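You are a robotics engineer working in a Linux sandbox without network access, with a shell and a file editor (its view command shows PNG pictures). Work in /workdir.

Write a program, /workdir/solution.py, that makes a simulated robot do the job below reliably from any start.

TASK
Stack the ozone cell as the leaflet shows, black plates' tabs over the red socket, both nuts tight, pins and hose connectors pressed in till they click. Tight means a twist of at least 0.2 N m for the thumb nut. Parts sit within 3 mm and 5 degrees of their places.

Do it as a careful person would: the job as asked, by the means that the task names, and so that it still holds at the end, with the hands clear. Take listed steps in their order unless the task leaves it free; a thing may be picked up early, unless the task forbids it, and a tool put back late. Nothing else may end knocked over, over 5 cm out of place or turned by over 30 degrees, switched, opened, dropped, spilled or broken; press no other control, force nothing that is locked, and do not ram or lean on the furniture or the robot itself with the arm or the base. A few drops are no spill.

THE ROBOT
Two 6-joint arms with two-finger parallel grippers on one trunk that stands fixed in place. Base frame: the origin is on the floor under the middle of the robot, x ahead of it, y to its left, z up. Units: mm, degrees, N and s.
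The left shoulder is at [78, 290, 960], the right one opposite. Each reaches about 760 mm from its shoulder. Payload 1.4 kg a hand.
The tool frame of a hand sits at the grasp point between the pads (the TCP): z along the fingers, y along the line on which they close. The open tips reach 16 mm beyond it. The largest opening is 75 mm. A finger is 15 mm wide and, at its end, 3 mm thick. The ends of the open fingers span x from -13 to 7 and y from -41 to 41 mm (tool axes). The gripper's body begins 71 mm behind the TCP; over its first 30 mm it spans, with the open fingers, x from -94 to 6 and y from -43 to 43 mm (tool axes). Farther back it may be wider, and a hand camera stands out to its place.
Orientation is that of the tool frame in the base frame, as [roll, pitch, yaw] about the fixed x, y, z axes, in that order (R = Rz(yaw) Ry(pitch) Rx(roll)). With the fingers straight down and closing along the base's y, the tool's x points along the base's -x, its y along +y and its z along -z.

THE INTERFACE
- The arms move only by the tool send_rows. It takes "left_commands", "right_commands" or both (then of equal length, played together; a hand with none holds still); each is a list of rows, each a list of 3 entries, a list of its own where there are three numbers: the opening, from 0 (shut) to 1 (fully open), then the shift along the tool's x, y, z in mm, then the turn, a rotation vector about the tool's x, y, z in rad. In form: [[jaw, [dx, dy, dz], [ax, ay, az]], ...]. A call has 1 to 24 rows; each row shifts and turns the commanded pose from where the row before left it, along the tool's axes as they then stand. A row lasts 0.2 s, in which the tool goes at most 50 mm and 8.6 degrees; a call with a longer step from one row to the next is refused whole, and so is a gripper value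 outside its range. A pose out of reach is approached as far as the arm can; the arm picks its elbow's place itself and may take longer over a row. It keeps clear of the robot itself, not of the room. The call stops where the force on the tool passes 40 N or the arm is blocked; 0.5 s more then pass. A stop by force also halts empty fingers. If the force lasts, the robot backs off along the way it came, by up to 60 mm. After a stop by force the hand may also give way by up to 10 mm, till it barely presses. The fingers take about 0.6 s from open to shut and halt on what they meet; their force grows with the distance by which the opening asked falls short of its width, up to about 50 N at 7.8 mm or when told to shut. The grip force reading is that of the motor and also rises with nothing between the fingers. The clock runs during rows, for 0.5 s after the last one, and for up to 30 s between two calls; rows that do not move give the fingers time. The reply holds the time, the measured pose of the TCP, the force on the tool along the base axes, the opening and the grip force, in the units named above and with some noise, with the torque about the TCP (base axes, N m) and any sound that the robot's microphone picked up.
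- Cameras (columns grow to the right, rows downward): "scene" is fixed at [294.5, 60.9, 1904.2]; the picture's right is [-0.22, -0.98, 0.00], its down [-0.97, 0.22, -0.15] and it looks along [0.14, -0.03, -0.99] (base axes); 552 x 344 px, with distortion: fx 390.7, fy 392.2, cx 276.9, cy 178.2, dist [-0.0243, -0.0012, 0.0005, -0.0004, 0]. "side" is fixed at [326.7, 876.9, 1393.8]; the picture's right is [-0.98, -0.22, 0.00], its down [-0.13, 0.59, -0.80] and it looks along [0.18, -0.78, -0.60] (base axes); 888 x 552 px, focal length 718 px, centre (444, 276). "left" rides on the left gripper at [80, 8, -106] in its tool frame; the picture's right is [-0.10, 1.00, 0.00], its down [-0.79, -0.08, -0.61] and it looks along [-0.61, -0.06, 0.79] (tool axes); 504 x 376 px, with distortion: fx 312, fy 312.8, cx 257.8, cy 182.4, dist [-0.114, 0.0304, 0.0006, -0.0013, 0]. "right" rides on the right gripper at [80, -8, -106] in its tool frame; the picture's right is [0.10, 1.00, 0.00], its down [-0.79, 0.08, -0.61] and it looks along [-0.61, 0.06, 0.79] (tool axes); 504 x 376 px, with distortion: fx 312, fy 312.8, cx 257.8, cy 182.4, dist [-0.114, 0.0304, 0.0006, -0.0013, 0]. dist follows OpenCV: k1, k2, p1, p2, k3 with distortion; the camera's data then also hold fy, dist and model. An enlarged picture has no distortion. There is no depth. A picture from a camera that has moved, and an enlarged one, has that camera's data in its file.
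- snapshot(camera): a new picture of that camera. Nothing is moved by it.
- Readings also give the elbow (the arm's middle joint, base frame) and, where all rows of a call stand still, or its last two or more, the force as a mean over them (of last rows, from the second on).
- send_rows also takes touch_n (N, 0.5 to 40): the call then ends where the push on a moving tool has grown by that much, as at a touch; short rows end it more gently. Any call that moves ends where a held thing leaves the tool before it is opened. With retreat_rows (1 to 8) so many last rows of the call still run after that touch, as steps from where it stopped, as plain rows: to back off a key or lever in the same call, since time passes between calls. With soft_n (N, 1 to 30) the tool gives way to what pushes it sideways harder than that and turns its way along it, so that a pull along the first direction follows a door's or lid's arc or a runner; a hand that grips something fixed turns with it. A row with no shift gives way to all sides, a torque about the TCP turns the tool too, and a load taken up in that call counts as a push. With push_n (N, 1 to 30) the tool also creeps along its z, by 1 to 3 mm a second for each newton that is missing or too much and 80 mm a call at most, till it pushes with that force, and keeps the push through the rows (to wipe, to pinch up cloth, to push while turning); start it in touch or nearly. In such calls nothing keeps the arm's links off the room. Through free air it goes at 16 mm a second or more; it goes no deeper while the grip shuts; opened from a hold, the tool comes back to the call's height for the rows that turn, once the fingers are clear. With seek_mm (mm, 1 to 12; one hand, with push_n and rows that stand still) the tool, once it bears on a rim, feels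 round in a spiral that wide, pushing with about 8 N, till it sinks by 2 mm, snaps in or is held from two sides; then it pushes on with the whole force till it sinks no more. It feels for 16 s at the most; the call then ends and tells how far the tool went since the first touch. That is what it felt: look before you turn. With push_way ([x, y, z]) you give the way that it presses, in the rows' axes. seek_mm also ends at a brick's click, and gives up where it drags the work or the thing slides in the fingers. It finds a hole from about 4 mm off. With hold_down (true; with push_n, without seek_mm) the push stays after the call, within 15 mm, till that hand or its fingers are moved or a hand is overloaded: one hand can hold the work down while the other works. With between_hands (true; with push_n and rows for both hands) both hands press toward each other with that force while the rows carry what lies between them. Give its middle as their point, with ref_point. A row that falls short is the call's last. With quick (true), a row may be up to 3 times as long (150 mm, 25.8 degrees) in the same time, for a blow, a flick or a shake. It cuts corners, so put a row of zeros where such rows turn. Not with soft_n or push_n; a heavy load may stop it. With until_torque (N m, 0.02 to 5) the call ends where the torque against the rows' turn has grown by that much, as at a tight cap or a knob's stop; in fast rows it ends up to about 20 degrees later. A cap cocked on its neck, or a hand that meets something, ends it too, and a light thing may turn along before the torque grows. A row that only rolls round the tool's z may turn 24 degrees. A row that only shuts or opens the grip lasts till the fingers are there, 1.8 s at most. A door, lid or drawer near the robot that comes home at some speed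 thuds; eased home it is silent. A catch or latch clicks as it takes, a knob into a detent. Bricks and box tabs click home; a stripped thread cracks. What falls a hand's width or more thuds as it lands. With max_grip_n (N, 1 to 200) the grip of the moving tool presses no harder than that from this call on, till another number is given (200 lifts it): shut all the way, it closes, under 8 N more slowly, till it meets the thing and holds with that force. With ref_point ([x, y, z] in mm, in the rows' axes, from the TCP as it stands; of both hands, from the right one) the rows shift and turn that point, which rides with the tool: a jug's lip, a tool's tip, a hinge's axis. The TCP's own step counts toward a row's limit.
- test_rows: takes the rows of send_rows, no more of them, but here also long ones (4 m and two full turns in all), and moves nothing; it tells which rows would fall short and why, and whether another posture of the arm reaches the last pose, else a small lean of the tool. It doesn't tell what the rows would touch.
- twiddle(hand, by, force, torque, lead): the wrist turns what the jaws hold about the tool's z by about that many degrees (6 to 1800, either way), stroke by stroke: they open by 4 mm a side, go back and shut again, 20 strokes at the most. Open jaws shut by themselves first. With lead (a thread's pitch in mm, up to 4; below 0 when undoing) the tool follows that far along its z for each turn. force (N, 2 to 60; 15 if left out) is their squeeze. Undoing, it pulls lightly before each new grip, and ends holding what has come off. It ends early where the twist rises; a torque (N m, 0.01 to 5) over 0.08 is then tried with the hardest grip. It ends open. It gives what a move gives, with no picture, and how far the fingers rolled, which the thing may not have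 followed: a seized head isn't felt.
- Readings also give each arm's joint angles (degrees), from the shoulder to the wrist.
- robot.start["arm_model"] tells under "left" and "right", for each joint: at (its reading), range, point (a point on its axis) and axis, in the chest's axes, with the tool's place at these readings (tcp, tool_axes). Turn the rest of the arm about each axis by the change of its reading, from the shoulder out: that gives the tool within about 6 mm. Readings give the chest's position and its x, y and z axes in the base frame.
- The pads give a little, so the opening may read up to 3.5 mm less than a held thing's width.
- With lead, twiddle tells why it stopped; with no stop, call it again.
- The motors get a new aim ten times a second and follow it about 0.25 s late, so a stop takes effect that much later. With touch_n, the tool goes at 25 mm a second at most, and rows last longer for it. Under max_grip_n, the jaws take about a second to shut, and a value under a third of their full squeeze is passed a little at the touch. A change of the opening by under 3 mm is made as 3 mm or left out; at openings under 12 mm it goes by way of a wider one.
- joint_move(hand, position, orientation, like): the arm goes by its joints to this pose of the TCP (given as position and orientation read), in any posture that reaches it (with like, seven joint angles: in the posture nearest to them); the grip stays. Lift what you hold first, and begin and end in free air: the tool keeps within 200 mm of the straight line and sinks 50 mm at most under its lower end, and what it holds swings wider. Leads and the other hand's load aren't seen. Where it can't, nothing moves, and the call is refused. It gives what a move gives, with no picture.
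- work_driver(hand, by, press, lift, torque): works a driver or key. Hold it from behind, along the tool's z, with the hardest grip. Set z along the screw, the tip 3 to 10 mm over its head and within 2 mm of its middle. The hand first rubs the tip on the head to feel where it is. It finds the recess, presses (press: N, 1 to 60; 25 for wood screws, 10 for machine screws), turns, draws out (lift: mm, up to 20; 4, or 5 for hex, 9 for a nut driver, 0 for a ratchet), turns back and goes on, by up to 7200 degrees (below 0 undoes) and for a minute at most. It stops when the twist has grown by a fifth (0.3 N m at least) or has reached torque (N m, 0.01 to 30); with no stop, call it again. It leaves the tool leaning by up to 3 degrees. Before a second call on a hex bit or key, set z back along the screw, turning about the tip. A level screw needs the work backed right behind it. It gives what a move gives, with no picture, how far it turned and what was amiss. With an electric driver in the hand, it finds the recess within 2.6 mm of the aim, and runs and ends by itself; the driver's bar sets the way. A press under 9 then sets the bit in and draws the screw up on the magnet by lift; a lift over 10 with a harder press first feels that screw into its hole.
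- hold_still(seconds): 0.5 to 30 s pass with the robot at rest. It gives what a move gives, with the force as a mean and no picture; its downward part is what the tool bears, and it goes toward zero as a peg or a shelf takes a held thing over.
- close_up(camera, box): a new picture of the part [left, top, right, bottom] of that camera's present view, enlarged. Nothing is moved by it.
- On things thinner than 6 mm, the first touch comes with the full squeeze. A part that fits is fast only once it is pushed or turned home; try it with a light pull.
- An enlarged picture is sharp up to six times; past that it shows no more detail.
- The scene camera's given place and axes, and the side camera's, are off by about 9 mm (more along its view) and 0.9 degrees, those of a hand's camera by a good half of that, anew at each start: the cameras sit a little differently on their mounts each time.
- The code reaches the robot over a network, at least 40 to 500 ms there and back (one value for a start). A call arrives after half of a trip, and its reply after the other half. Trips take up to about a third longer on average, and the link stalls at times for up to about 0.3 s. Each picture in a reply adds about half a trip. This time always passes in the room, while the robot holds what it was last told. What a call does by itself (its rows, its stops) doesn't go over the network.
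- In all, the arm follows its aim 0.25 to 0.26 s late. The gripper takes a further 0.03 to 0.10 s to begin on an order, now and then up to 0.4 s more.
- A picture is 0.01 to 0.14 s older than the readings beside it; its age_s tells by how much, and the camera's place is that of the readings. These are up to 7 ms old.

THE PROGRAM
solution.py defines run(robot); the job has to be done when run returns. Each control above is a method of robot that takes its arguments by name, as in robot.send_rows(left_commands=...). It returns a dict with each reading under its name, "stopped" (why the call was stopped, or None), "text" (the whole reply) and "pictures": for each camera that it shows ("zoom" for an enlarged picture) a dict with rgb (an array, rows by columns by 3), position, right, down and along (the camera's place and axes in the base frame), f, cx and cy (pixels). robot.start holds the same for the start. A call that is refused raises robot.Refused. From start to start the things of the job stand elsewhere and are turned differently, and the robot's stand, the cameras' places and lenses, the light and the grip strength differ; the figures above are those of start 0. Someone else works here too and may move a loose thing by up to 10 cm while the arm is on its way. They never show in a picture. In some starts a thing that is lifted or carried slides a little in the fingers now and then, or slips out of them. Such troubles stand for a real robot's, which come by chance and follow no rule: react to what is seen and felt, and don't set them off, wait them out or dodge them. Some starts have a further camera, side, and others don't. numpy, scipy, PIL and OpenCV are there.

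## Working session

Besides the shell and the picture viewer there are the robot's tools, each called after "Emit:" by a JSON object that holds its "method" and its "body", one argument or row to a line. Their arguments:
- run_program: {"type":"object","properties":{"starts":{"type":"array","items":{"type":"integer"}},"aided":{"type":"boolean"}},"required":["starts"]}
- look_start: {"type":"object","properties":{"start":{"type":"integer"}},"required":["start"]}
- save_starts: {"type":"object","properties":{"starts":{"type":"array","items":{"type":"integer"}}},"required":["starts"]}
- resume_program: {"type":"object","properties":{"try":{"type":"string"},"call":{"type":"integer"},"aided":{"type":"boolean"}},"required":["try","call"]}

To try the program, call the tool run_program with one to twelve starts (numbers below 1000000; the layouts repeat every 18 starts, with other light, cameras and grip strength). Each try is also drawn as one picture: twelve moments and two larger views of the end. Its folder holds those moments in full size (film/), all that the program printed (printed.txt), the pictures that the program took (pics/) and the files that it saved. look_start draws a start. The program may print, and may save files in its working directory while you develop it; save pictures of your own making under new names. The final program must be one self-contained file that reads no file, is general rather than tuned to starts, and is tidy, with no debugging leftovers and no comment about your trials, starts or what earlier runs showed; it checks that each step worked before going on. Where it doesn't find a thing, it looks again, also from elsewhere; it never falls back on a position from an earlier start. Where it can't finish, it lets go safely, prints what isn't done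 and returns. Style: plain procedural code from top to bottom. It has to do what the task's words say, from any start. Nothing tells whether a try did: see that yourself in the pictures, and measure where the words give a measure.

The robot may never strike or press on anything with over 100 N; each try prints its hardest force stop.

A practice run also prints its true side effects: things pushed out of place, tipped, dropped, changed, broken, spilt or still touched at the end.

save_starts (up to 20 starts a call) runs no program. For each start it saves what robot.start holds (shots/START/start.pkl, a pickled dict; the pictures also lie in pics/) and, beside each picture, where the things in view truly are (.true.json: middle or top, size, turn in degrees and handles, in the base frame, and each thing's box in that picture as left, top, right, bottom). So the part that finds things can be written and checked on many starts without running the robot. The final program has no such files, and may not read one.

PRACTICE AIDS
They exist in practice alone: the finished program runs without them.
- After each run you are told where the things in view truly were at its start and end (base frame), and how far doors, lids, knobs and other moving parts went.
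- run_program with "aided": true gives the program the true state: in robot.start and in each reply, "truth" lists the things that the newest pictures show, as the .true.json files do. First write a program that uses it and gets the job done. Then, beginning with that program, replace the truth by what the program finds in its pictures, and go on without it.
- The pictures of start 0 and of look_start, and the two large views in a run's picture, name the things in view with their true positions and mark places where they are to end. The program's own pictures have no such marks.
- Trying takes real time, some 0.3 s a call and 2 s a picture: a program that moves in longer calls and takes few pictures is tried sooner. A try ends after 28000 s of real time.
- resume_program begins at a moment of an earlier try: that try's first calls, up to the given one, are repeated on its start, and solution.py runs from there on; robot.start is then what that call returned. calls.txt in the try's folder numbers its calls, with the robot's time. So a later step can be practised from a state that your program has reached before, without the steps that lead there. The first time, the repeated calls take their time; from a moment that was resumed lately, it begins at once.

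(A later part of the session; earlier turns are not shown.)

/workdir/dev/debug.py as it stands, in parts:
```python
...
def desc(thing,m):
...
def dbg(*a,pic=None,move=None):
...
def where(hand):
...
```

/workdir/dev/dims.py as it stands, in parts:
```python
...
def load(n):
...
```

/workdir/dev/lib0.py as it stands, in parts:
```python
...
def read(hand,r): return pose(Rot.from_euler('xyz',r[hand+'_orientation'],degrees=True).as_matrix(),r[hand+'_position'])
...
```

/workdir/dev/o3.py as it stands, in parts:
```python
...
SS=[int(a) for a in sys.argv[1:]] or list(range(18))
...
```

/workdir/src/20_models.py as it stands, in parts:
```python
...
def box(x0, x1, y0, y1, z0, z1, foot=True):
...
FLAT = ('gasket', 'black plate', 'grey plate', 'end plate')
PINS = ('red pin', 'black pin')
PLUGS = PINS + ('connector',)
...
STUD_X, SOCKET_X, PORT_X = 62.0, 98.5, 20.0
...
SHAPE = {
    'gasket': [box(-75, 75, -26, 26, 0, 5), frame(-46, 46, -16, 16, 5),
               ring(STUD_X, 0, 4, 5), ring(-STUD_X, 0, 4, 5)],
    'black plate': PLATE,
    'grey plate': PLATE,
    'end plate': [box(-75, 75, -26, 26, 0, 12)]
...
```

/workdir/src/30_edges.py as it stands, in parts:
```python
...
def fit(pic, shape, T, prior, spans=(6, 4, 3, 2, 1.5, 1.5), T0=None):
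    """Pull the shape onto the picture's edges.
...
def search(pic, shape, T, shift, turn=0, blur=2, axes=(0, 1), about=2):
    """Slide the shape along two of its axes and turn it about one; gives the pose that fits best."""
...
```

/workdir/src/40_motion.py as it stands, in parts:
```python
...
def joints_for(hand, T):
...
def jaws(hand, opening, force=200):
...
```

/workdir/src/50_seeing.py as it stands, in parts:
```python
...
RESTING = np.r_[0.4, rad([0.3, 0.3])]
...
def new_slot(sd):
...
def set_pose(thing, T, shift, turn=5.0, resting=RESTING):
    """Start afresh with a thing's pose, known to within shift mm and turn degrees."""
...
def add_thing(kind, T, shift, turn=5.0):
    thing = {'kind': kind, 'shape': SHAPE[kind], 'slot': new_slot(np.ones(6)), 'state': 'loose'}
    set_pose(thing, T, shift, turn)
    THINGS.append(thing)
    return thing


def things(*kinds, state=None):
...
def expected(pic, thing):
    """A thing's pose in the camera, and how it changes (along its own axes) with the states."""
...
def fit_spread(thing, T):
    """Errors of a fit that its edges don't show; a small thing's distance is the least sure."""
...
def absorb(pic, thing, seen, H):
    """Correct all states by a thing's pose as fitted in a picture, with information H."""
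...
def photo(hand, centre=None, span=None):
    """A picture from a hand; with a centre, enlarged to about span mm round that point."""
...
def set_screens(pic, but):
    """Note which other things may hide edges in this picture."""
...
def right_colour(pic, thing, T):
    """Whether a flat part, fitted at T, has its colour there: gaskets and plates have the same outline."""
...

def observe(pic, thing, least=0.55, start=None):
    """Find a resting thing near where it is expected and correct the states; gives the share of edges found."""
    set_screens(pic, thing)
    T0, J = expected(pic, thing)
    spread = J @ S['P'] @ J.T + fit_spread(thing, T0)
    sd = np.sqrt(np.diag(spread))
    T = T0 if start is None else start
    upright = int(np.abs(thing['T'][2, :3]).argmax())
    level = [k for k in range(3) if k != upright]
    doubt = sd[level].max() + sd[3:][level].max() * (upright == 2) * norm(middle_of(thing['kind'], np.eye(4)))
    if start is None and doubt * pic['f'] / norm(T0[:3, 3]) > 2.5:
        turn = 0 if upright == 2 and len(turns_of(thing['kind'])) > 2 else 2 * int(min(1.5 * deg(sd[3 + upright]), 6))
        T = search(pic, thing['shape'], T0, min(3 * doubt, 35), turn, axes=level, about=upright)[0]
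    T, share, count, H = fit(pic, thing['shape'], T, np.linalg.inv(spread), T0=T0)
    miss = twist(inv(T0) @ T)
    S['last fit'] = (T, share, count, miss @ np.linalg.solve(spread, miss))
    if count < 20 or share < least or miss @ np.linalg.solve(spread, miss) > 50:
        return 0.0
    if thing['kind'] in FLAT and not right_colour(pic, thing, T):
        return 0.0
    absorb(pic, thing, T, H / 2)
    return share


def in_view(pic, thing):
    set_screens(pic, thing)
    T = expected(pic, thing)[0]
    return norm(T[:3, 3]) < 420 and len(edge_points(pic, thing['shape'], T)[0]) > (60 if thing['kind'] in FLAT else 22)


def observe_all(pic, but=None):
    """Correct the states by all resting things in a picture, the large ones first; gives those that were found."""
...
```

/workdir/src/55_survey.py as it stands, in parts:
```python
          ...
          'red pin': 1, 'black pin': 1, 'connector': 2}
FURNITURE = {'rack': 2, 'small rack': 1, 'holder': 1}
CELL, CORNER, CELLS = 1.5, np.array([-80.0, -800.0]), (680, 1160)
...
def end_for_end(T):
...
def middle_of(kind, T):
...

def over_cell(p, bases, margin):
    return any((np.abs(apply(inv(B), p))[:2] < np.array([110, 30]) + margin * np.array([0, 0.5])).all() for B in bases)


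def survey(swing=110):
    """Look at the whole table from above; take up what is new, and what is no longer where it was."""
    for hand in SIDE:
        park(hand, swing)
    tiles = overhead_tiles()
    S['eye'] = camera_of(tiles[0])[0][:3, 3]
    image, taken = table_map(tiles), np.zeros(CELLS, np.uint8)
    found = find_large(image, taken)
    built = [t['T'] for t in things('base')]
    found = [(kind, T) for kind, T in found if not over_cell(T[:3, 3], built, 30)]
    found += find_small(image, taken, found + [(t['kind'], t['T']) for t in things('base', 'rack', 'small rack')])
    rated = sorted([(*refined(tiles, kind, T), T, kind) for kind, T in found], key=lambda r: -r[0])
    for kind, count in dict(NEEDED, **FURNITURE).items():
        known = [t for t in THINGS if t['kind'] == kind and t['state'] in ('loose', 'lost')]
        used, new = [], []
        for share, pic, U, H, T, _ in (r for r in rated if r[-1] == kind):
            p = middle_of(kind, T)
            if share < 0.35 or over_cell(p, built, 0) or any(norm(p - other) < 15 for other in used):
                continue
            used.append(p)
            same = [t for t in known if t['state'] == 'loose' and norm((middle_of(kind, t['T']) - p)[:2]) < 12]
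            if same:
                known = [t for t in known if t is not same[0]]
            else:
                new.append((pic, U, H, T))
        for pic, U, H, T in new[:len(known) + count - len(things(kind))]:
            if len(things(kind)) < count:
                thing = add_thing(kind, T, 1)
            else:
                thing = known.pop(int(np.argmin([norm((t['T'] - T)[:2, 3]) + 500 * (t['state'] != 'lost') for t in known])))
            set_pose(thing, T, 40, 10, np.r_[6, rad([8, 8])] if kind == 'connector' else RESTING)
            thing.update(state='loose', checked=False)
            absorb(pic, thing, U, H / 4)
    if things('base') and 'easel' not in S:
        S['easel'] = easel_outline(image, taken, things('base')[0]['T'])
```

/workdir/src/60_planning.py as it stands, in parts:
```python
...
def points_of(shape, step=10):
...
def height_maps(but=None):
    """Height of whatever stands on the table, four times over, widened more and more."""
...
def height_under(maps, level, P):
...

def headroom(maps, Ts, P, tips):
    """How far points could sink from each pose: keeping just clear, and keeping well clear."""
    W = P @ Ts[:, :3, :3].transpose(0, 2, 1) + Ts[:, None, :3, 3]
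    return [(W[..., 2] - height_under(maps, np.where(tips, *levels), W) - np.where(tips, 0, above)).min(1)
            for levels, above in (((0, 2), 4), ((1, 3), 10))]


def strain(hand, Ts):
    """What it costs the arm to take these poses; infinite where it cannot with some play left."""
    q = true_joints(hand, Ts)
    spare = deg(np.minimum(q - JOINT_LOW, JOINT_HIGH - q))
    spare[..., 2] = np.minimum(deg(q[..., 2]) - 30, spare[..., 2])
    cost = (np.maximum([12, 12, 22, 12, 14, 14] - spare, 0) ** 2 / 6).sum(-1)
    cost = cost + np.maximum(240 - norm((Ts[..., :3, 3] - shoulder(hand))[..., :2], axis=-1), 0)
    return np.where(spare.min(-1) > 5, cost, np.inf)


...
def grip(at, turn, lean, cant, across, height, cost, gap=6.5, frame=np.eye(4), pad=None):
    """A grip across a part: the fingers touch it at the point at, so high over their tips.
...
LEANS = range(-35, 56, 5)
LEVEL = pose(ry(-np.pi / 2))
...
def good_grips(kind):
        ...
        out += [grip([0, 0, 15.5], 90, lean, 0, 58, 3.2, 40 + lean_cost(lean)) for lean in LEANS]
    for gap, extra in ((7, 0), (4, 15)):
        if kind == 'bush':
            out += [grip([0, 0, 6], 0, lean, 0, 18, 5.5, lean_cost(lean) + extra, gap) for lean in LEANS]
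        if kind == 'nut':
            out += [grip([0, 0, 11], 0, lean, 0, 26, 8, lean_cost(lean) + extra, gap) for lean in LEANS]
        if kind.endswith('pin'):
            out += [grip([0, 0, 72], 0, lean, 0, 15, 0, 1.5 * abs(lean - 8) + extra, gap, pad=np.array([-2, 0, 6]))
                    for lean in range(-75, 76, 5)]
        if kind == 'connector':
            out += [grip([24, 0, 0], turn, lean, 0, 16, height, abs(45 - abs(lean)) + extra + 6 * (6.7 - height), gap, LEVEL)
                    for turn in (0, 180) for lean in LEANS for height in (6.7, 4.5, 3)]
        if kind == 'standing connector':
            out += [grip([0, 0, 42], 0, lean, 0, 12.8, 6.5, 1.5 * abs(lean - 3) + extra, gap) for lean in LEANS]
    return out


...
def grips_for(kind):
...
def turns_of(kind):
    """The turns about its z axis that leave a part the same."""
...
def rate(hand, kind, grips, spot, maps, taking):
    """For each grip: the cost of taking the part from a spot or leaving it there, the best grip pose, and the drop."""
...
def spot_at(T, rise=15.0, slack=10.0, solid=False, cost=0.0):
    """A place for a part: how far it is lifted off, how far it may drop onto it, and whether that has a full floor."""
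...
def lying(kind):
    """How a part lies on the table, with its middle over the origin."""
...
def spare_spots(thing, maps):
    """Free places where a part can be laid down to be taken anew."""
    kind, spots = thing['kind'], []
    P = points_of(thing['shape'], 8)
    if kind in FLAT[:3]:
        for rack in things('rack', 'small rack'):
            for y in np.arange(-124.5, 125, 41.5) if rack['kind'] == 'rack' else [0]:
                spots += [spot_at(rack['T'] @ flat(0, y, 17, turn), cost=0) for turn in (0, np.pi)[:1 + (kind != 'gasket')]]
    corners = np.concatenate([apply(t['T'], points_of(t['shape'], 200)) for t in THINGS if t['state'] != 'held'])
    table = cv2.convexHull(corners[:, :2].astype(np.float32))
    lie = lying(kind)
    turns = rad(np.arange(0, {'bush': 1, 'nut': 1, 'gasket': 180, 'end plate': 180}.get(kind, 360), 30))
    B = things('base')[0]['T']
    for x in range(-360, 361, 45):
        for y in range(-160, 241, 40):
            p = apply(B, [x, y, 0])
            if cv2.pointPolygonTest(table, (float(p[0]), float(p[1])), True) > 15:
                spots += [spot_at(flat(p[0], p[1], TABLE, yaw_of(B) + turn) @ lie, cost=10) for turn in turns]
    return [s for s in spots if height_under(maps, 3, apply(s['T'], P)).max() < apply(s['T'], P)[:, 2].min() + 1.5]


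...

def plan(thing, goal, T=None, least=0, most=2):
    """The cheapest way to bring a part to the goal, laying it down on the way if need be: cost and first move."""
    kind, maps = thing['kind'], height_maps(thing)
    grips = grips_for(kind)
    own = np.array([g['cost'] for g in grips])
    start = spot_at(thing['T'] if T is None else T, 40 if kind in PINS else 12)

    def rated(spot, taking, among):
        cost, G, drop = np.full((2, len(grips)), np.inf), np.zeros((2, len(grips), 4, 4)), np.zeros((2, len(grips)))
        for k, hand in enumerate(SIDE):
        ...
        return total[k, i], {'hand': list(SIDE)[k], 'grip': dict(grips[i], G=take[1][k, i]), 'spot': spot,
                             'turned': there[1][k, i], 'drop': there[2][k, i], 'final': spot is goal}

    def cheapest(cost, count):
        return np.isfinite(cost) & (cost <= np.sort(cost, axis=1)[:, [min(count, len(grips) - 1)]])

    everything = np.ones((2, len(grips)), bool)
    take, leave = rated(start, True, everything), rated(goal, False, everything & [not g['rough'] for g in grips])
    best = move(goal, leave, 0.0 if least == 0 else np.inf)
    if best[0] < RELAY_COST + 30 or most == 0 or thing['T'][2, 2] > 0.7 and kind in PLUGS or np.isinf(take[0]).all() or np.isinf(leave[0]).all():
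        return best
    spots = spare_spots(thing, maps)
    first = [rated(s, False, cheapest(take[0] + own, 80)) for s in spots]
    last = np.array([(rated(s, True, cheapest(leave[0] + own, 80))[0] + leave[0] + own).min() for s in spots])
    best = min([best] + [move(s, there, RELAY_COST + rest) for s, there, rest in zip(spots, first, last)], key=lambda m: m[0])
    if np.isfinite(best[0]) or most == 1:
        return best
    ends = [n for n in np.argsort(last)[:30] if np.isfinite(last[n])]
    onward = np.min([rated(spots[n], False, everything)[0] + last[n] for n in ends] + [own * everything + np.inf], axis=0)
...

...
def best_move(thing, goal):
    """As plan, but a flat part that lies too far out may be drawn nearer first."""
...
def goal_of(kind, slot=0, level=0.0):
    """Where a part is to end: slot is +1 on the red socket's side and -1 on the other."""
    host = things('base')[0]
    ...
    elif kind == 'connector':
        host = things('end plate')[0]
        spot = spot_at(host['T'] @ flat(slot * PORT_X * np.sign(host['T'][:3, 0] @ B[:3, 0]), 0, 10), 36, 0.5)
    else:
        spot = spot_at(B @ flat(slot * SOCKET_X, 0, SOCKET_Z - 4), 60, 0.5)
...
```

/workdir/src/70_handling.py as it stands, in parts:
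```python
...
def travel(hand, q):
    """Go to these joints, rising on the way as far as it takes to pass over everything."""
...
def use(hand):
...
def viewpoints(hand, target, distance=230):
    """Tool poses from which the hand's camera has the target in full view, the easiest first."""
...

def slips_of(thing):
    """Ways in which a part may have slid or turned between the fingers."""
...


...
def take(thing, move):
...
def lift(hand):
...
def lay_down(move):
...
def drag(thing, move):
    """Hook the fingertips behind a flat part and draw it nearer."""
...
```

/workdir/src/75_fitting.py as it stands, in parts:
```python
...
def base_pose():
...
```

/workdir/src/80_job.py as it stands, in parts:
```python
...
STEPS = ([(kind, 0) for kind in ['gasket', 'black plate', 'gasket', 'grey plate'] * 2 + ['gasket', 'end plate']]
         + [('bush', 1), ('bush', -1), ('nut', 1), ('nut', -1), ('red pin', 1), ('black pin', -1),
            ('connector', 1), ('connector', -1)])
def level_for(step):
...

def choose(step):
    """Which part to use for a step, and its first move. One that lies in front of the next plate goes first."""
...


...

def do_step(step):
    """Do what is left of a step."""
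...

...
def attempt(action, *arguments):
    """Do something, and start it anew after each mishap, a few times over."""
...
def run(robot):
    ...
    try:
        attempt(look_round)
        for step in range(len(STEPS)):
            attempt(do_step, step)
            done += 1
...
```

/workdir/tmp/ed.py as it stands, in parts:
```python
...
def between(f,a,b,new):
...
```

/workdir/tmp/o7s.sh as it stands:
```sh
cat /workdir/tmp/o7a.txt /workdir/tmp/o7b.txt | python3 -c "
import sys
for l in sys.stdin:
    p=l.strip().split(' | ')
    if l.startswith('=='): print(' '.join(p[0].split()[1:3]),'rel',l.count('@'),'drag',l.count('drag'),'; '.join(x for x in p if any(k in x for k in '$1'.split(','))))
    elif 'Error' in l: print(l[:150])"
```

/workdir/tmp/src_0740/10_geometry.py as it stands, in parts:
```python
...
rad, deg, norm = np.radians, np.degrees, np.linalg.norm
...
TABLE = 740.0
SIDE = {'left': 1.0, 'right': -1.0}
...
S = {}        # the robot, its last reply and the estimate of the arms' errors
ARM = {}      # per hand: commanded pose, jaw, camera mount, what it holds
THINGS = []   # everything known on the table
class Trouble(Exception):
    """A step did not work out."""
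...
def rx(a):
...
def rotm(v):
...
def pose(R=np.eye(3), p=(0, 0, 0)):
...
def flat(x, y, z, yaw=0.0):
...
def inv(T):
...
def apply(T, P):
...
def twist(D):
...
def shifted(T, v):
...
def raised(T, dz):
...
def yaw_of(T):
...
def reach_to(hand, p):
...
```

```bash
cd /workdir; python3 - <<'E'
import sys; sys.path.insert(0,'tmp'); from ed import *
f='src/55_survey.py'
between(f,"def over_cell(","def survey(",'''def over_cell(p, bases):
    return any((np.abs(apply(inv(B), p))[:2] < [110, 30]).all() for B in bases)


''')
sub(f,"over_cell(T[:3, 3], built, 30)","over_cell(T[:3, 3], built)")
sub(f,"over_cell(p, built, 0)","over_cell(p, built)")
sub(f,"thing.update(state='loose', checked=False)","thing.update(state='loose', doubtful=kind == 'connector' or 'easel' in S)")
f='src/50_seeing.py'
sub(f,"'slot': new_slot(np.ones(6)), 'state': 'loose'}","'slot': new_slot(np.ones(6)), 'state': 'loose', 'doubtful': False}")
between(f,"def observe(pic","def in_view(",'''def locate(pic, thing, start=None):
    """Fit a resting thing near where it is expected: the share of its edges found, its pose and the information."""
    set_screens(pic, thing)
    T0, J = expected(pic, thing)
    spread = J @ S['P'] @ J.T + fit_spread(thing, T0)
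    sd = np.sqrt(np.diag(spread))
    T = T0 if start is None else start
    upright = int(np.abs(thing['T'][2, :3]).argmax())
    level = [k for k in range(3) if k != upright]
    doubt = sd[level].max() + sd[3:][level].max() * (upright == 2) * norm(middle_of(thing['kind'], np.eye(4)))
    if start is None and doubt * pic['f'] / norm(T0[:3, 3]) > 2.5:
        turn = 0 if upright == 2 and len(turns_of(thing['kind'])) > 2 else 2 * int(min(1.5 * deg(sd[3 + upright]), 7))
        T = search(pic, thing['shape'], T0, min(3 * doubt, 35), turn, axes=level, about=upright)[0]
    T, share, count, H = fit(pic, thing['shape'], T, np.linalg.inv(spread), T0=T0)
    miss = twist(inv(T0) @ T)
    dbg_fit = S['last fit'] = (T, share, count, miss @ np.linalg.solve(spread, miss))
    likely = count >= 20 and miss @ np.linalg.solve(spread, miss) < 50
    return share * (likely and (thing['kind'] not in FLAT or right_colour(pic, thing, T))), T, H


def observe(pic, thing, least=0.55, start=None):
    """Correct the states by a resting thing, if at least this share of its edges is found; gives the share."""
    share, T, H = locate(pic, thing, start)
    if share < least:
        return 0.0
    absorb(pic, thing, T, H / 2)
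    return share


''')
f='src/70_handling.py'
sub(f,"def slips_of(thing):",'''def ways_of_lying(kind, T):
    """Poses that a part found from above may truly have, each with the spread of its height and tilt."""
    x, y, _ = middle_of(kind, T)
    free = np.r_[5, rad([7, 7])]
    if kind in FLAT:
        level = [flat(x, y, z, yaw_of(T)) for z in (TABLE, TABLE + 17)]
        tilts = [pose(rotm(rad(v)), (0, 0, 9)) for v in ([0, 0, 0], [0, 8, 0], [0, -8, 0], [16, 0, 0], [-16, 0, 0])]
        return [(U, RESTING) for U in level] + [(U @ tilt, free) for U in level for tilt in tilts]
    if kind in PLUGS and abs(T[2, 2]) < 0.7:
        turns = np.arctan2(T[1, 2], T[0, 2]) + np.array([0, np.pi][:1 + (kind == 'connector')])
        ways = [(flat(x, y, TABLE, a) @ pose(p=(9 * (kind in PINS), 0, 0)) @ lying(kind), RESTING) for a in turns]
        return ways + [(U, free) for U in [T, end_for_end(T)][:len(turns)]]
    return [(T, RESTING)] + [(T @ pose(rx(np.pi), (0, 0, 16)), RESTING)] * (kind == 'nut')


def inspect(thing):
    """Look closely at a part to see just how it lies."""
    kind, target = thing['kind'], middle_of(thing['kind'], thing['T'])
    thing['doubtful'] = False
    views = [(hand, T) for hand in sorted(SIDE, key=lambda h: reach_to(h, target)) for T in viewpoints(hand, target, 200)[:1]]
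    if not views:
        return
    hand, view = views[0]
    use(hand)
    jaws(hand, 75)
    travel(hand, joints_for(hand, view))
    pic = photo(hand)
    observe_all(pic, but=thing)
    if kind not in FLAT:
        pic = photo(hand, target, 130)
    fits = []
    for T, resting in ways_of_lying(kind, thing['T']):
        set_pose(thing, T, 8, 9, resting)
        share, seen, H = locate(pic, thing)
        fits.append((share - 0.06 * (resting is not RESTING), T, resting, seen, H))
    share, T, resting, seen, H = max(fits, key=lambda f: f[0])
    set_pose(thing, T, 8, 9, resting)
    if share > 0.45:
        absorb(pic, thing, seen, H / 2)
    dbg('inspect', kind, [f[0] for f in fits], thing['T'][:3, 3], thing['T'][:3, 2], pic=pic)
    if share <= 0.45:
        thing['state'] = 'lost'
        raise Trouble(f'the {kind} is not where it was')


def slips_of(thing):''')
f='src/60_planning.py'
sub(f,"""                    for lean in range(-75, 76, 5)]
""","""                    for lean in range(-75, 76, 5)]
            out += [grip([70, 0, 0], turn, lean, 0, 15, 6.2, 120 + abs(45 - abs(lean)) + extra, gap, LEVEL)
                    for turn in (0, 180) for lean in LEANS]
""")
sub(f,'''def plan(thing, goal, T=None, least=0, most=2):
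    """The cheapest way to bring a part to the goal, laying it down on the way if need be: cost and first move."""''',
'''def plan(thing, goal, T=None, most=2, away=None):
    """The cheapest way to bring a part to the goal, laying it down on the way if need be: cost and first move.

    With away, a point, the part is to be laid down in any case, well off that point.
    """''')
sub(f,"0.0 if least == 0 else np.inf)","0.0 if away is None else np.inf)")
sub(f,"""    spots = spare_spots(thing, maps)
    first =""","""    spots = spare_spots(thing, maps)
    for spot in spots * (away is not None):
        spot['cost'] += max(250 - norm(spot['T'][:3, 3] - away), 0)
    first =""")
sub(f,"""        host = things('end plate')[0]
        spot = spot_at(host['T'] @ flat(slot * PORT_X * np.sign(host['T'][:3, 0] @ B[:3, 0]), 0, 10), 36, 0.5)
""","""        host = (things('end plate', state='set') + [host])[0]
        top = raised(B, level - 12) if host['kind'] == 'base' else host['T']
        spot = spot_at(top @ flat(slot * PORT_X * np.sign(top[:3, 0] @ B[:3, 0]), 0, 10), 36, 0.5)
""")
sub(f,"""    return [s for s in spots if height_under(maps, 3, apply(s['T'], P)).max() < apply(s['T'], P)[:, 2].min() + 1.5]
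""","""    spots = [s for s in spots if height_under(maps, 3, apply(s['T'], P)).max() < apply(s['T'], P)[:, 2].min() + 1.5]
    room = cv2.distanceTransform((maps[0] <= TABLE).astype(np.uint8), cv2.DIST_L2, 3)[None] * CELL
    for spot in spots * (kind not in FLAT):
        spot['cost'] += max(45 - height_under(room, 0, apply(spot['T'], P)).min(), 0)
    return spots
""")
between(f,"def headroom(","def strain(",'''def headroom(maps, Ts, P, tips):
    """How far points could sink from each pose: keeping just clear, and keeping well clear."""
    out = []
    for some in np.array_split(Ts.astype(np.float32), len(Ts) // 100 + 1):
        W = P.astype(np.float32) @ some[:, :3, :3].transpose(0, 2, 1) + some[:, None, :3, 3]
        out.append([(W[..., 2] - height_under(maps, np.where(tips, *levels), W) - np.where(tips, 0, above)).min(1)
                    for levels, above in (((0, 2), 4), ((1, 3), 10))])
    return np.concatenate(out, axis=1)


''')
f='src/80_job.py'
between(f,"def choose(step):","def do_step(",'''def goal_for(kind, step):
    """Where the next part of this kind is to go, from this step on."""
    step = min((k for k in range(len(STEPS)) if STEPS[k][0] == kind), key=lambda k: (k < step, k))
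    return goal_of(*STEPS[step], level_for(step))


def neighbours(thing):
    """The loose parts round a thing, the nearest first."""
    parts = [(norm(middle_of(t['kind'], t['T']) - middle_of(thing['kind'], thing['T'])), t)
             for t in things(*FLAT, *PLUGS, 'nut', 'bush', state='loose') if t is not thing]
    return [t for distance, t in sorted(parts, key=lambda p: p[0]) if distance < 150]


def rests_on(other, thing):
    x, y, z = apply(inv(thing['T']) @ other['T'], points_of(other['shape'], 4)).T
    over = z[(np.abs(x) < 75) & (np.abs(y) < 26)]
    return thing['kind'] in FLAT and len(over) > 0 and over.min() > -1.5


def move_aside(other, thing, step):
    cost, move = plan(other, goal_for(other['kind'], step), away=thing['T'][:3, 3])
    return cost, other, move


def first_move(thing, step):
    """Cost, part and move with which to begin on a part; what lies on it or in its way goes first."""
    near = neighbours(thing)
    for other in near:
        if rests_on(other, thing):
            return move_aside(other, thing, step)
    cost, move = best_move(thing, goal_for(thing['kind'], step))
    for other in near[:3] * bool(np.isinf(cost)):
        other['state'] = 'lost'
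        cost, move = best_move(thing, goal_for(thing['kind'], step))
        other['state'] = 'loose'
        if np.isfinite(cost):
            aside = move_aside(other, thing, step)
            return (cost + aside[0], *aside[1:]) if np.isfinite(aside[0]) else (cost + 1000, thing, move)
    return cost, thing, move


def choose(step):
    """Which part to move next for a step, and how. One that lies in front of the next plate goes first."""
    kind = STEPS[step][0]
    following = [k for k, _ in STEPS[step + 1:] if k in FLAT[1:3]][:1] if kind in FLAT else []
    options = []
    for thing in things(kind, state='loose'):
        cost, moved, move = first_move(thing, step)
        in_front = any(norm((t['T'] - thing['T'])[:2, 3]) < 100 for t in things(*following, state='loose'))
        options.append((cost - 400 * in_front - 500 * (thing is S.get('in work')), thing, moved, move))
    if not options or np.isinf(min(o[0] for o in options)):
        raise Trouble(f'no {kind} can be reached')
    _, S['in work'], moved, move = min(options, key=lambda o: o[0])
    return moved, move


def carry_out(thing, move):
    dbg('move', len(S['placed']), thing['kind'], thing['T'][:3, 3], move=(thing, move))
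    if 'hook' in move:
        return drag(thing, move)
    take(thing, move)
    lift(move['hand'])
    if not move['final']:
        return lay_down(move)
    (plug_in if thing['kind'] in PLUGS else onto_the_thread if thing['kind'] == 'nut' else over_the_studs)(move)


def bring(step):
    """Bring a part to its place, by way of other places where one grip does not do; gives the part."""
    kind = STEPS[step][0]
    for _ in range(9):
        for thing in [t for t in things(kind, state='loose') if t['doubtful']]:
            inspect(thing)
        thing, move = choose(step)
        if thing['doubtful']:
            inspect(thing)
            continue
        carry_out(thing, move)
        if thing['state'] != 'loose':
            return thing
    raise Trouble(f'the {kind} does not get to its place')


def cost_of_taking(thing):
    grips, maps = grips_for(thing['kind']), height_maps(thing)
    own = np.array([g['cost'] for g in grips])
    return min((rate(hand, thing['kind'], grips, spot_at(thing['T'], 12), maps, True)[0] + own).min() for hand in SIDE)


def fetch_from_behind():
    """Lay those parts elsewhere that the stack would shut off."""
    B = base_pose()
    for thing in things('end plate', 'bush', 'nut', 'connector', state='loose'):
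        if norm((thing['T'] - B)[:2, 3]) < 260:
            THINGS.append({'kind': 'stack', 'shape': SHAPE['stack'], 'T': B, 'state': 'set'})
            later = cost_of_taking(thing)
            THINGS.pop()
            if np.isinf(later):
                if thing['doubtful']:
                    inspect(thing)
                cost, move = plan(thing, goal_for(thing['kind'], 0), away=thing['T'][:3, 3])
                if np.isfinite(cost):
                    carry_out(thing, move)


''')
sub(f,"""        attempt(look_round)
""","""        attempt(look_round)
        attempt(fetch_from_behind)
""")
f='src/20_models.py'
sub(f,"    'holder':","    'stack': [box(-75, 75, -26, 26, 0, 75), box(-109, 109, -12, 12, 0, 52)],\n    'holder':")
E
cat > dev/o7.py <<'E'
exec(open('/workdir/dev/o6.py').read().split("if __name__=='__main__':\n  for s in SS:\n    t0")[0])
def loadw(s):
    a,b,c=pickle.load(open(f'/workdir/tmp/w{s}.pkl','rb')); S.clear(); S.update(a); THINGS[:]=b; ARM.update(c)
    for t in THINGS: t['shape']=SHAPE[t['kind']]; t['home']=t['T']; t['doubtful']=False
OUT=[]
def carry_out(t,m):
    OUT.append('%s(%d,%d)'%(t['kind'][:3],*t['T'][:2,3])+desc(t,m))
    t['T']=shifted(t['T'],m['shift']) if 'hook' in m else m['spot']['T']
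    if m.get('final'): t['state']='set'
def do(step):
    OUT.clear(); kind,slot=STEPS[step]
    try: bring(step)
    except Trouble as e:
        if not things(kind,state='loose'): return kind+' MISSING FAIL'
        t=things(kind,state='loose')[0]; OUT.append('%s(%d,%d) FAIL %s'%(kind[:3],*t['T'][:2,3],e)); t.update(T=goal_of(kind,slot,level_for(step))['T'],state='set')
    return ' '.join(OUT)
if __name__=='__main__':
  for s in SS:
    loadw(s); t0=time.time(); OUT.clear(); fetch_from_behind(); R=['PRE '+' '.join(OUT)]*bool(OUT)+[do(k) for k in range(len(STEPS))]
    print('==',s,'%.0fs'%(time.time()-t0),' | '.join(R),flush=True)
E
python3 dev/v1.py 2 13 15 1; (python3 dev/o7.py 0 1 2 3 4 5 6 7 8 > tmp/o7a.txt 2>&1 &  python3 dev/o7.py 9 10 11 12 13 14 15 16 17 > tmp/o7b.txt 2>&1; wait); bash tmp/o7s.sh FAIL,@,o0 | cut -c1-420
```

```text
2 {}; 13 {}; 15 {}; 1 {'gasket': -1}; 0 47s rel 4 drag 3 gre(565,-180)r[w52 -5/0>-5/0 d0]@482,-178,757 gre(482,-178)l[w52 40/5>40/5 d10]; gas(717,21)l[w10 0/-45>0/-45 d0]@443,368,757 gas(443,368)l[w10 -5/0>-5/0 d4]; con(429,-285)r[w16 45/0>45/0 d0]@429,-67,748 con(429,-67)l[w16 50/0>-40/0 d0]; con(346,-415)r[w47 30/0>0/0 d0]@408,-34,748 con(408,-34)l[w16 -35/0>55/0 d0]
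1 24s rel 2 drag 0 gasket MISSING FAIL; con(620,231)l[w16 45/0>45/0 d0]@365,582,748 con(365,582)l[w16 40/0>-50/0 d0]; con(672,17)r[w16 43/-15>45/0 d0]@446,248,748 con(446,248)l[w16 45/0>-45/0 d0]
2 19s rel 1 drag 2 con(617,-352)r[w16 16/13>45/0 d0]@398,-106,748 bla(612,-237)r-drag83(l29,o66) bla(529,-243)r[w52 35/0>35/0 d5]
3 31s rel 2 drag 1 gas(648,-40)r[w29 40/0>40/0 d0]@483,-231,757 gas(483,-231)r[w10 30/0>30/0 d4]; con(532,-332)r[w47 -15/0>0/0 d0]@398,-84,748 con(398,-84)l[w16 45/0>-45/0 d0]
4 7s rel 1 drag 0 gre(455,-137)r[w52 0/0>0/0 d0]@414,-139,756 gre(414,-139)l[w52 25/0>25/0 d5]
5 26s rel 3 drag 3 == 5 26s PRE end(675,77)l[w58 45/0>45/0 d0]@390,-99,740; gas(664,-89)r[w29 40/0>40/0 d0]@528,-298,757 gas(528,-298)r[w10 40/0>40/0 d5]; con(708,-371)r[w8 21/-30>25/0 d0]@391,-166,748 con(391,-166)r[w16 -35/0>55/0 d0]
6 25s rel 2 drag 2 gre(575,-247)r[w52 0/0>0/0 d0]@494,-231,757 gre(494,-231)r[w52 35/0>35/0 d6]; con(684,-315)r[w16 43/15>45/0 d0]@380,-71,748 con(380,-71)l[w16 45/0>-45/0 d0]
7 23s rel 1 drag 0 con(653,-204)r[w10 -5/-15>-5/0 d0]@379,-116,748 con(379,-116)l[w16 45/0>-45/0 d0]
8 21s rel 0 drag 0 
9 34s rel 4 drag 1 == 9 34s PRE end(613,125)l[w58 40/0>40/0 d0]@619,129,740; gas(650,-49)r[w29 40/0>40/0 d0]@466,-249,757 gas(466,-249)r[w10 30/0>30/0 d4]; con(401,-467)r[w16 -15/0>-15/0 d0]@390,-114,748 con(390,-114)l[w16 45/0>-45/0 d0]; con(692,-224)r[w8 -4/-30>-5/0 d0]@379,-117,748 con(379,-117)l[w16 45/0>-45/0 d0]
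10 21s rel 2 drag 4 gre(557,-151)r-drag83(l24,o66) gre(474,-150)l[w52 40/0>40/0 d0]@514,458,757 gre(514,458)l[w52 0/0>0/0 d5]; gas(630,64)l[w29 35/0>35/0 d4]@473,449,757 gas(473,449)l[w10 0/0>0/0 d4]
11 50s rel 4 drag 0 gre(465,-130)r[w52 0/0>0/0 d0]@385,-129,757 gre(385,-129)l[w52 20/0>20/0 d5]; gas(619,51)l[w29 35/0>35/0 d4]@326,469,757 gas(326,469)l[w10 0/0>0/0 d4]; con(466,-219)r[w47 0/0>0/0 d0]@348,15,748 con(348,15)l[w16 50/0>-40/0 d0]; con(608,-81)r[w47 30/0>0/0 d0]@348,15,748 con(348,15)r[w16 45/0>-45/0 d0]
12 23s rel 2 drag 2 gre(566,-199)r[w52 0/0>0/0 d4]@340,0,740 gre(340,0)l[w52 5/0>5/0 d0]; con(359,-357)r[w10 13/30>15/0 d0]@401,-45,748 con(401,-45)l[w16 45/0>-45/0 d0]
13 41s rel 3 drag 0 == 13 41s PRE end(653,226)l[w58 35/0>35/0 d0]@340,96,740; gre(526,-129)r[w52 -5/0>-5/0 d0]@444,-122,757 gre(444,-122)l[w52 35/0>35/0 d6]; con(482,-369)r[w16 45/0>45/0 d0]@380,29,748 con(380,29)l[w16 50/0>-40/0 d0]
14 37s rel 1 drag 1 con(639,-418)r[w16 40/0>40/0 d0]@398,-104,748 con(398,-104)l[w16 45/0>-45/0 d0]
15 17s rel 2 drag 2 con(555,-153)r[w16 47/0>45/0 d0]@380,208,748 gre(537,-144)r[w52 0/0>0/0 d0]@455,-140,756 gre(455,-140)l[w52 40/0>40/0 d6]
16 7s rel 0 drag 1 
17 14s rel 2 drag 2 gre(560,-243)r[w52 0/0>0/0 d0]@479,-229,757 gre(479,-229)r[w52 35/0>35/0 d6]; gas(666,-39)r[w29 40/5>40/5 d0]@520,-236,757 gas(520,-236)r[w10 30/0>30/0 d5]
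```

```bash
cd /workdir && wc -l src/*.py dev/m1.py dev/debug.py && cat dev/m1.py && cat build.sh && cat dev/debug.py
```

```text
   167 src/10_geometry.py
   146 src/20_models.py
   142 src/30_edges.py
   190 src/40_motion.py
   282 src/50_seeing.py
   346 src/55_survey.py
   365 src/60_planning.py
   285 src/70_handling.py
   255 src/75_fitting.py
    82 src/77_plugs.py
   203 src/80_job.py
     6 dev/m1.py
    77 dev/debug.py
  2546 total
D['limit']=2600; D['real']=6000
_do_step=do_step
def do_step(step):
    if 'views' not in S: S['views']={k:{a:b for a,b in v.items() if a!='rgb'} for k,v in S['robot'].start['pictures'].items()}; checkpoint('start')
    _do_step(step); checkpoint(str(step))
run=guarded(run)
#!/bin/bash
# ./build.sh            -> final program
# ./build.sh dev/x.py   -> library + debugging hooks + test main
cd /workdir
if [ -z "$1" ]; then python3 - <<'P'
import glob
open('solution.py','w').write('\n\n'.join(open(f).read().strip('\n')+'\n' for f in sorted(glob.glob('src/*.py'))))
P
else (for f in src/*.py; do cat $f; echo; echo; done; cat dev/debug.py; for f in "$@"; do cat $f; done) > solution.py; fi
python3 -m py_compile solution.py
import pickle, time, traceback
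np.set_printoptions(precision=1,suppress=True,linewidth=200)
D={'calls':0,'n':0,'t0':time.time(),'log':[]}
def draw(pic,items,k=1):
    im=cv2.resize(pic['rgb'][:,:,::-1],None,fx=k,fy=k,interpolation=cv2.INTER_CUBIC)
    for shape,T,col in items:
        P,uv,n=edge_points(pic,shape,T,6)
        for u in (uv+.5)*k-.5: cv2.circle(im,(int(u[0]*16),int(u[1]*16)),8,col,-1,cv2.LINE_AA,4)
    return im
def desc(thing,m):
    if 'hook' in m:
        T=thing['T']@m['hook']; return '%s-drag%d(l%d,o%d)'%(m['hand'][0],norm(m['shift']),deg(np.arccos(-T[2,2])),m['opening'])
    T=thing['T']@m['grip']['G']; U=m['spot']['T']@m['turned']; f=lambda T:'%d/%d'%(round(deg(np.arcsin(-T[2,0]))),round(deg(np.arcsin(T[2,1]))))
    return '%s[w%d %s>%s d%d]%s'%(m['hand'][0],m['grip']['across'],f(T),f(U),m['drop'],'' if m['final'] else '@%d,%d,%d'%tuple(m['spot']['T'][:3,3]))
def fmt(a):
    if isinstance(a,(float,np.floating)): return '%.2f'%a if abs(a)<10 else '%.1f'%a
    if isinstance(a,(tuple,list)): return '('+' '.join(map(fmt,a))+')'
    return ' '.join(str(a).split()).replace('[ ','[')
def dbg(*a,pic=None,move=None):
    s=' '.join(map(fmt,a))
    if move: s+=' '+desc(*move)
    if pic is not None:
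        name='p%03d'%pic.get('no',D['calls']); s+=' <%s>'%name
        d={k:v for k,v in pic.items() if isinstance(k,str) and k not in('gx','gy','screens')}
        d['C']=camera_of(pic)[0]; back=inv(d['C']); items=[]
        for t in THINGS:
            if t['state']=='held': motion_of(t); items.append((t['shape'],back@t['T'],(0,255,255),t['kind']))
            elif t['state'] in('loose','lost') or t['kind'] not in FLAT[:3] or t is S.get('in work'): items.append((t['shape'],back@t['T'],(0,255,0),t['kind']))
        d['things']=[(i[3],i[1]) for i in items]; pic['screens']=[]
        if 'hand' in pic: d['mount']=ARM[pic['hand']]['mount']
        pickle.dump(d,open(name+'.pkl','wb')); cv2.imwrite(name+'.jpg',draw(pic,[i[:3] for i in items],1.5))
    open('log.txt','a').write('%d %s\n'%(D['calls'],s))
_call,_call_camera=call,call_camera
def call(name,**a):
    D['calls']+=1; D['n']+=1
    if D['n']>D.get('limit',1300) or time.time()-D['t0']>D.get('real',5000): raise RuntimeError('limit')
    r=_call(name,**a)
    for h in SIDE:
        if h+'_commands' in a and 'trim' in ARM[h]: D['log'].append((D['calls'],h,ARM[h]['q'].copy(),ARM[h]['trim'].copy(),ARM[h]['way'].copy(),ARM[h]['push'].copy(),read_joints(h),r[h+'_force'],r[h+'_moment'],r[h+'_grip_width'],ARM[h]['held'] is not None))
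    x=[l for l in r['text'].split('\n') if l.strip() and not l.strip().startswith(('left','right','chest','clock','stops so far'))]
    if name not in('snapshot','close_up') and (x or r['stopped']): dbg('  TEXT',' / '.join(x)[:260])
    return r
def call_camera(name,**a):
    D['calls']+=1; return _call_camera(name,**a)
_photo=photo
def photo(*a,**k):
    p=_photo(*a,**k); p['no']=D['calls']; return p
def checkpoint(name):
    S['reply']=dict(S['reply'],pictures={}); pickle.dump(({k:v for k,v in S.items() if k not in('robot',) and not(isinstance(k,tuple))},ARM,THINGS,D['calls']),open('ck_%s.pkl'%name,'wb')); pickle.dump(D['log'],open('joints.pkl','wb'))
    dbg('CK',name,'clock',S['reply']['clock'],'real %.0f'%(time.time()-D['t0']))
def restore(robot,path):
    s,a,t,D['calls']=pickle.load(open('/workdir/runs/'+path+'.pkl','rb')); S.clear(); S.update(s,robot=robot); S.setdefault('snaps',0); ARM.clear(); ARM.update(a); THINGS[:]=t
    for x in THINGS: x['shape']=SHAPE[x['kind']]
def side(name,P,half=60,cam='side'):
    sd=S['views'][cam]; u,v=pixels(sd,apply(inv(given_pose(sd)),np.array(P,float)))
    p=call_camera('close_up',camera=cam,box=[int(u-half*1.6),int(v-half),int(u+half*1.6),int(v+half)]); cv2.imwrite(name+'.jpg',p['rgb'][:,:,::-1])
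def opening_moves(robot):
    begin(robot); S['views']={k:{a:b for a,b in v.items() if a!='rgb'} for k,v in robot.start['pictures'].items()}
    survey(); dbg('survey',[t['kind'] for t in THINGS].__len__())
    for h in SIDE: learn_arm(h)
    checkpoint('start')
def guarded(f):
    def run(robot):
        try: f(robot)
        except Exception: dbg('EXC',traceback.format_exc()[-700:]); checkpoint('exc'); print('EXC')
    return run
NAMES={'red pin':'red terminal pin','black pin':'black terminal pin','connector':'hose connector','nut':'thumb nut'}
def where(hand):
    B=base_pose(); T=inv(B)@tool(hand)@ARM[hand]['held']['grip']
    return '%s tilt%s F%s'%(T[:3,3],deg(T[:2,2]),np.array(S['reply'][hand+'_force'])@B[:3,:3])
def true_of(hand,thing=None):
    if not D.get('aided'): return ''
    thing=thing or ARM[hand]['held']; motion_of(thing); p=middle_of(thing['kind'],thing['T'])
    r=S['robot'].snapshot(camera=hand); D['calls']+=1
    c=[(norm(t['centre']-p),np.array(t['centre']),t['tilt']) for t in r.get('truth',[]) if t['name']==NAMES[thing['kind']]]
    if not c: return 'TRUE ?'
    d,c,tilt=min(c,key=lambda c:c[0]); return 'TRUE %s tilt %d err %s'%(c,tilt,p-c)
```

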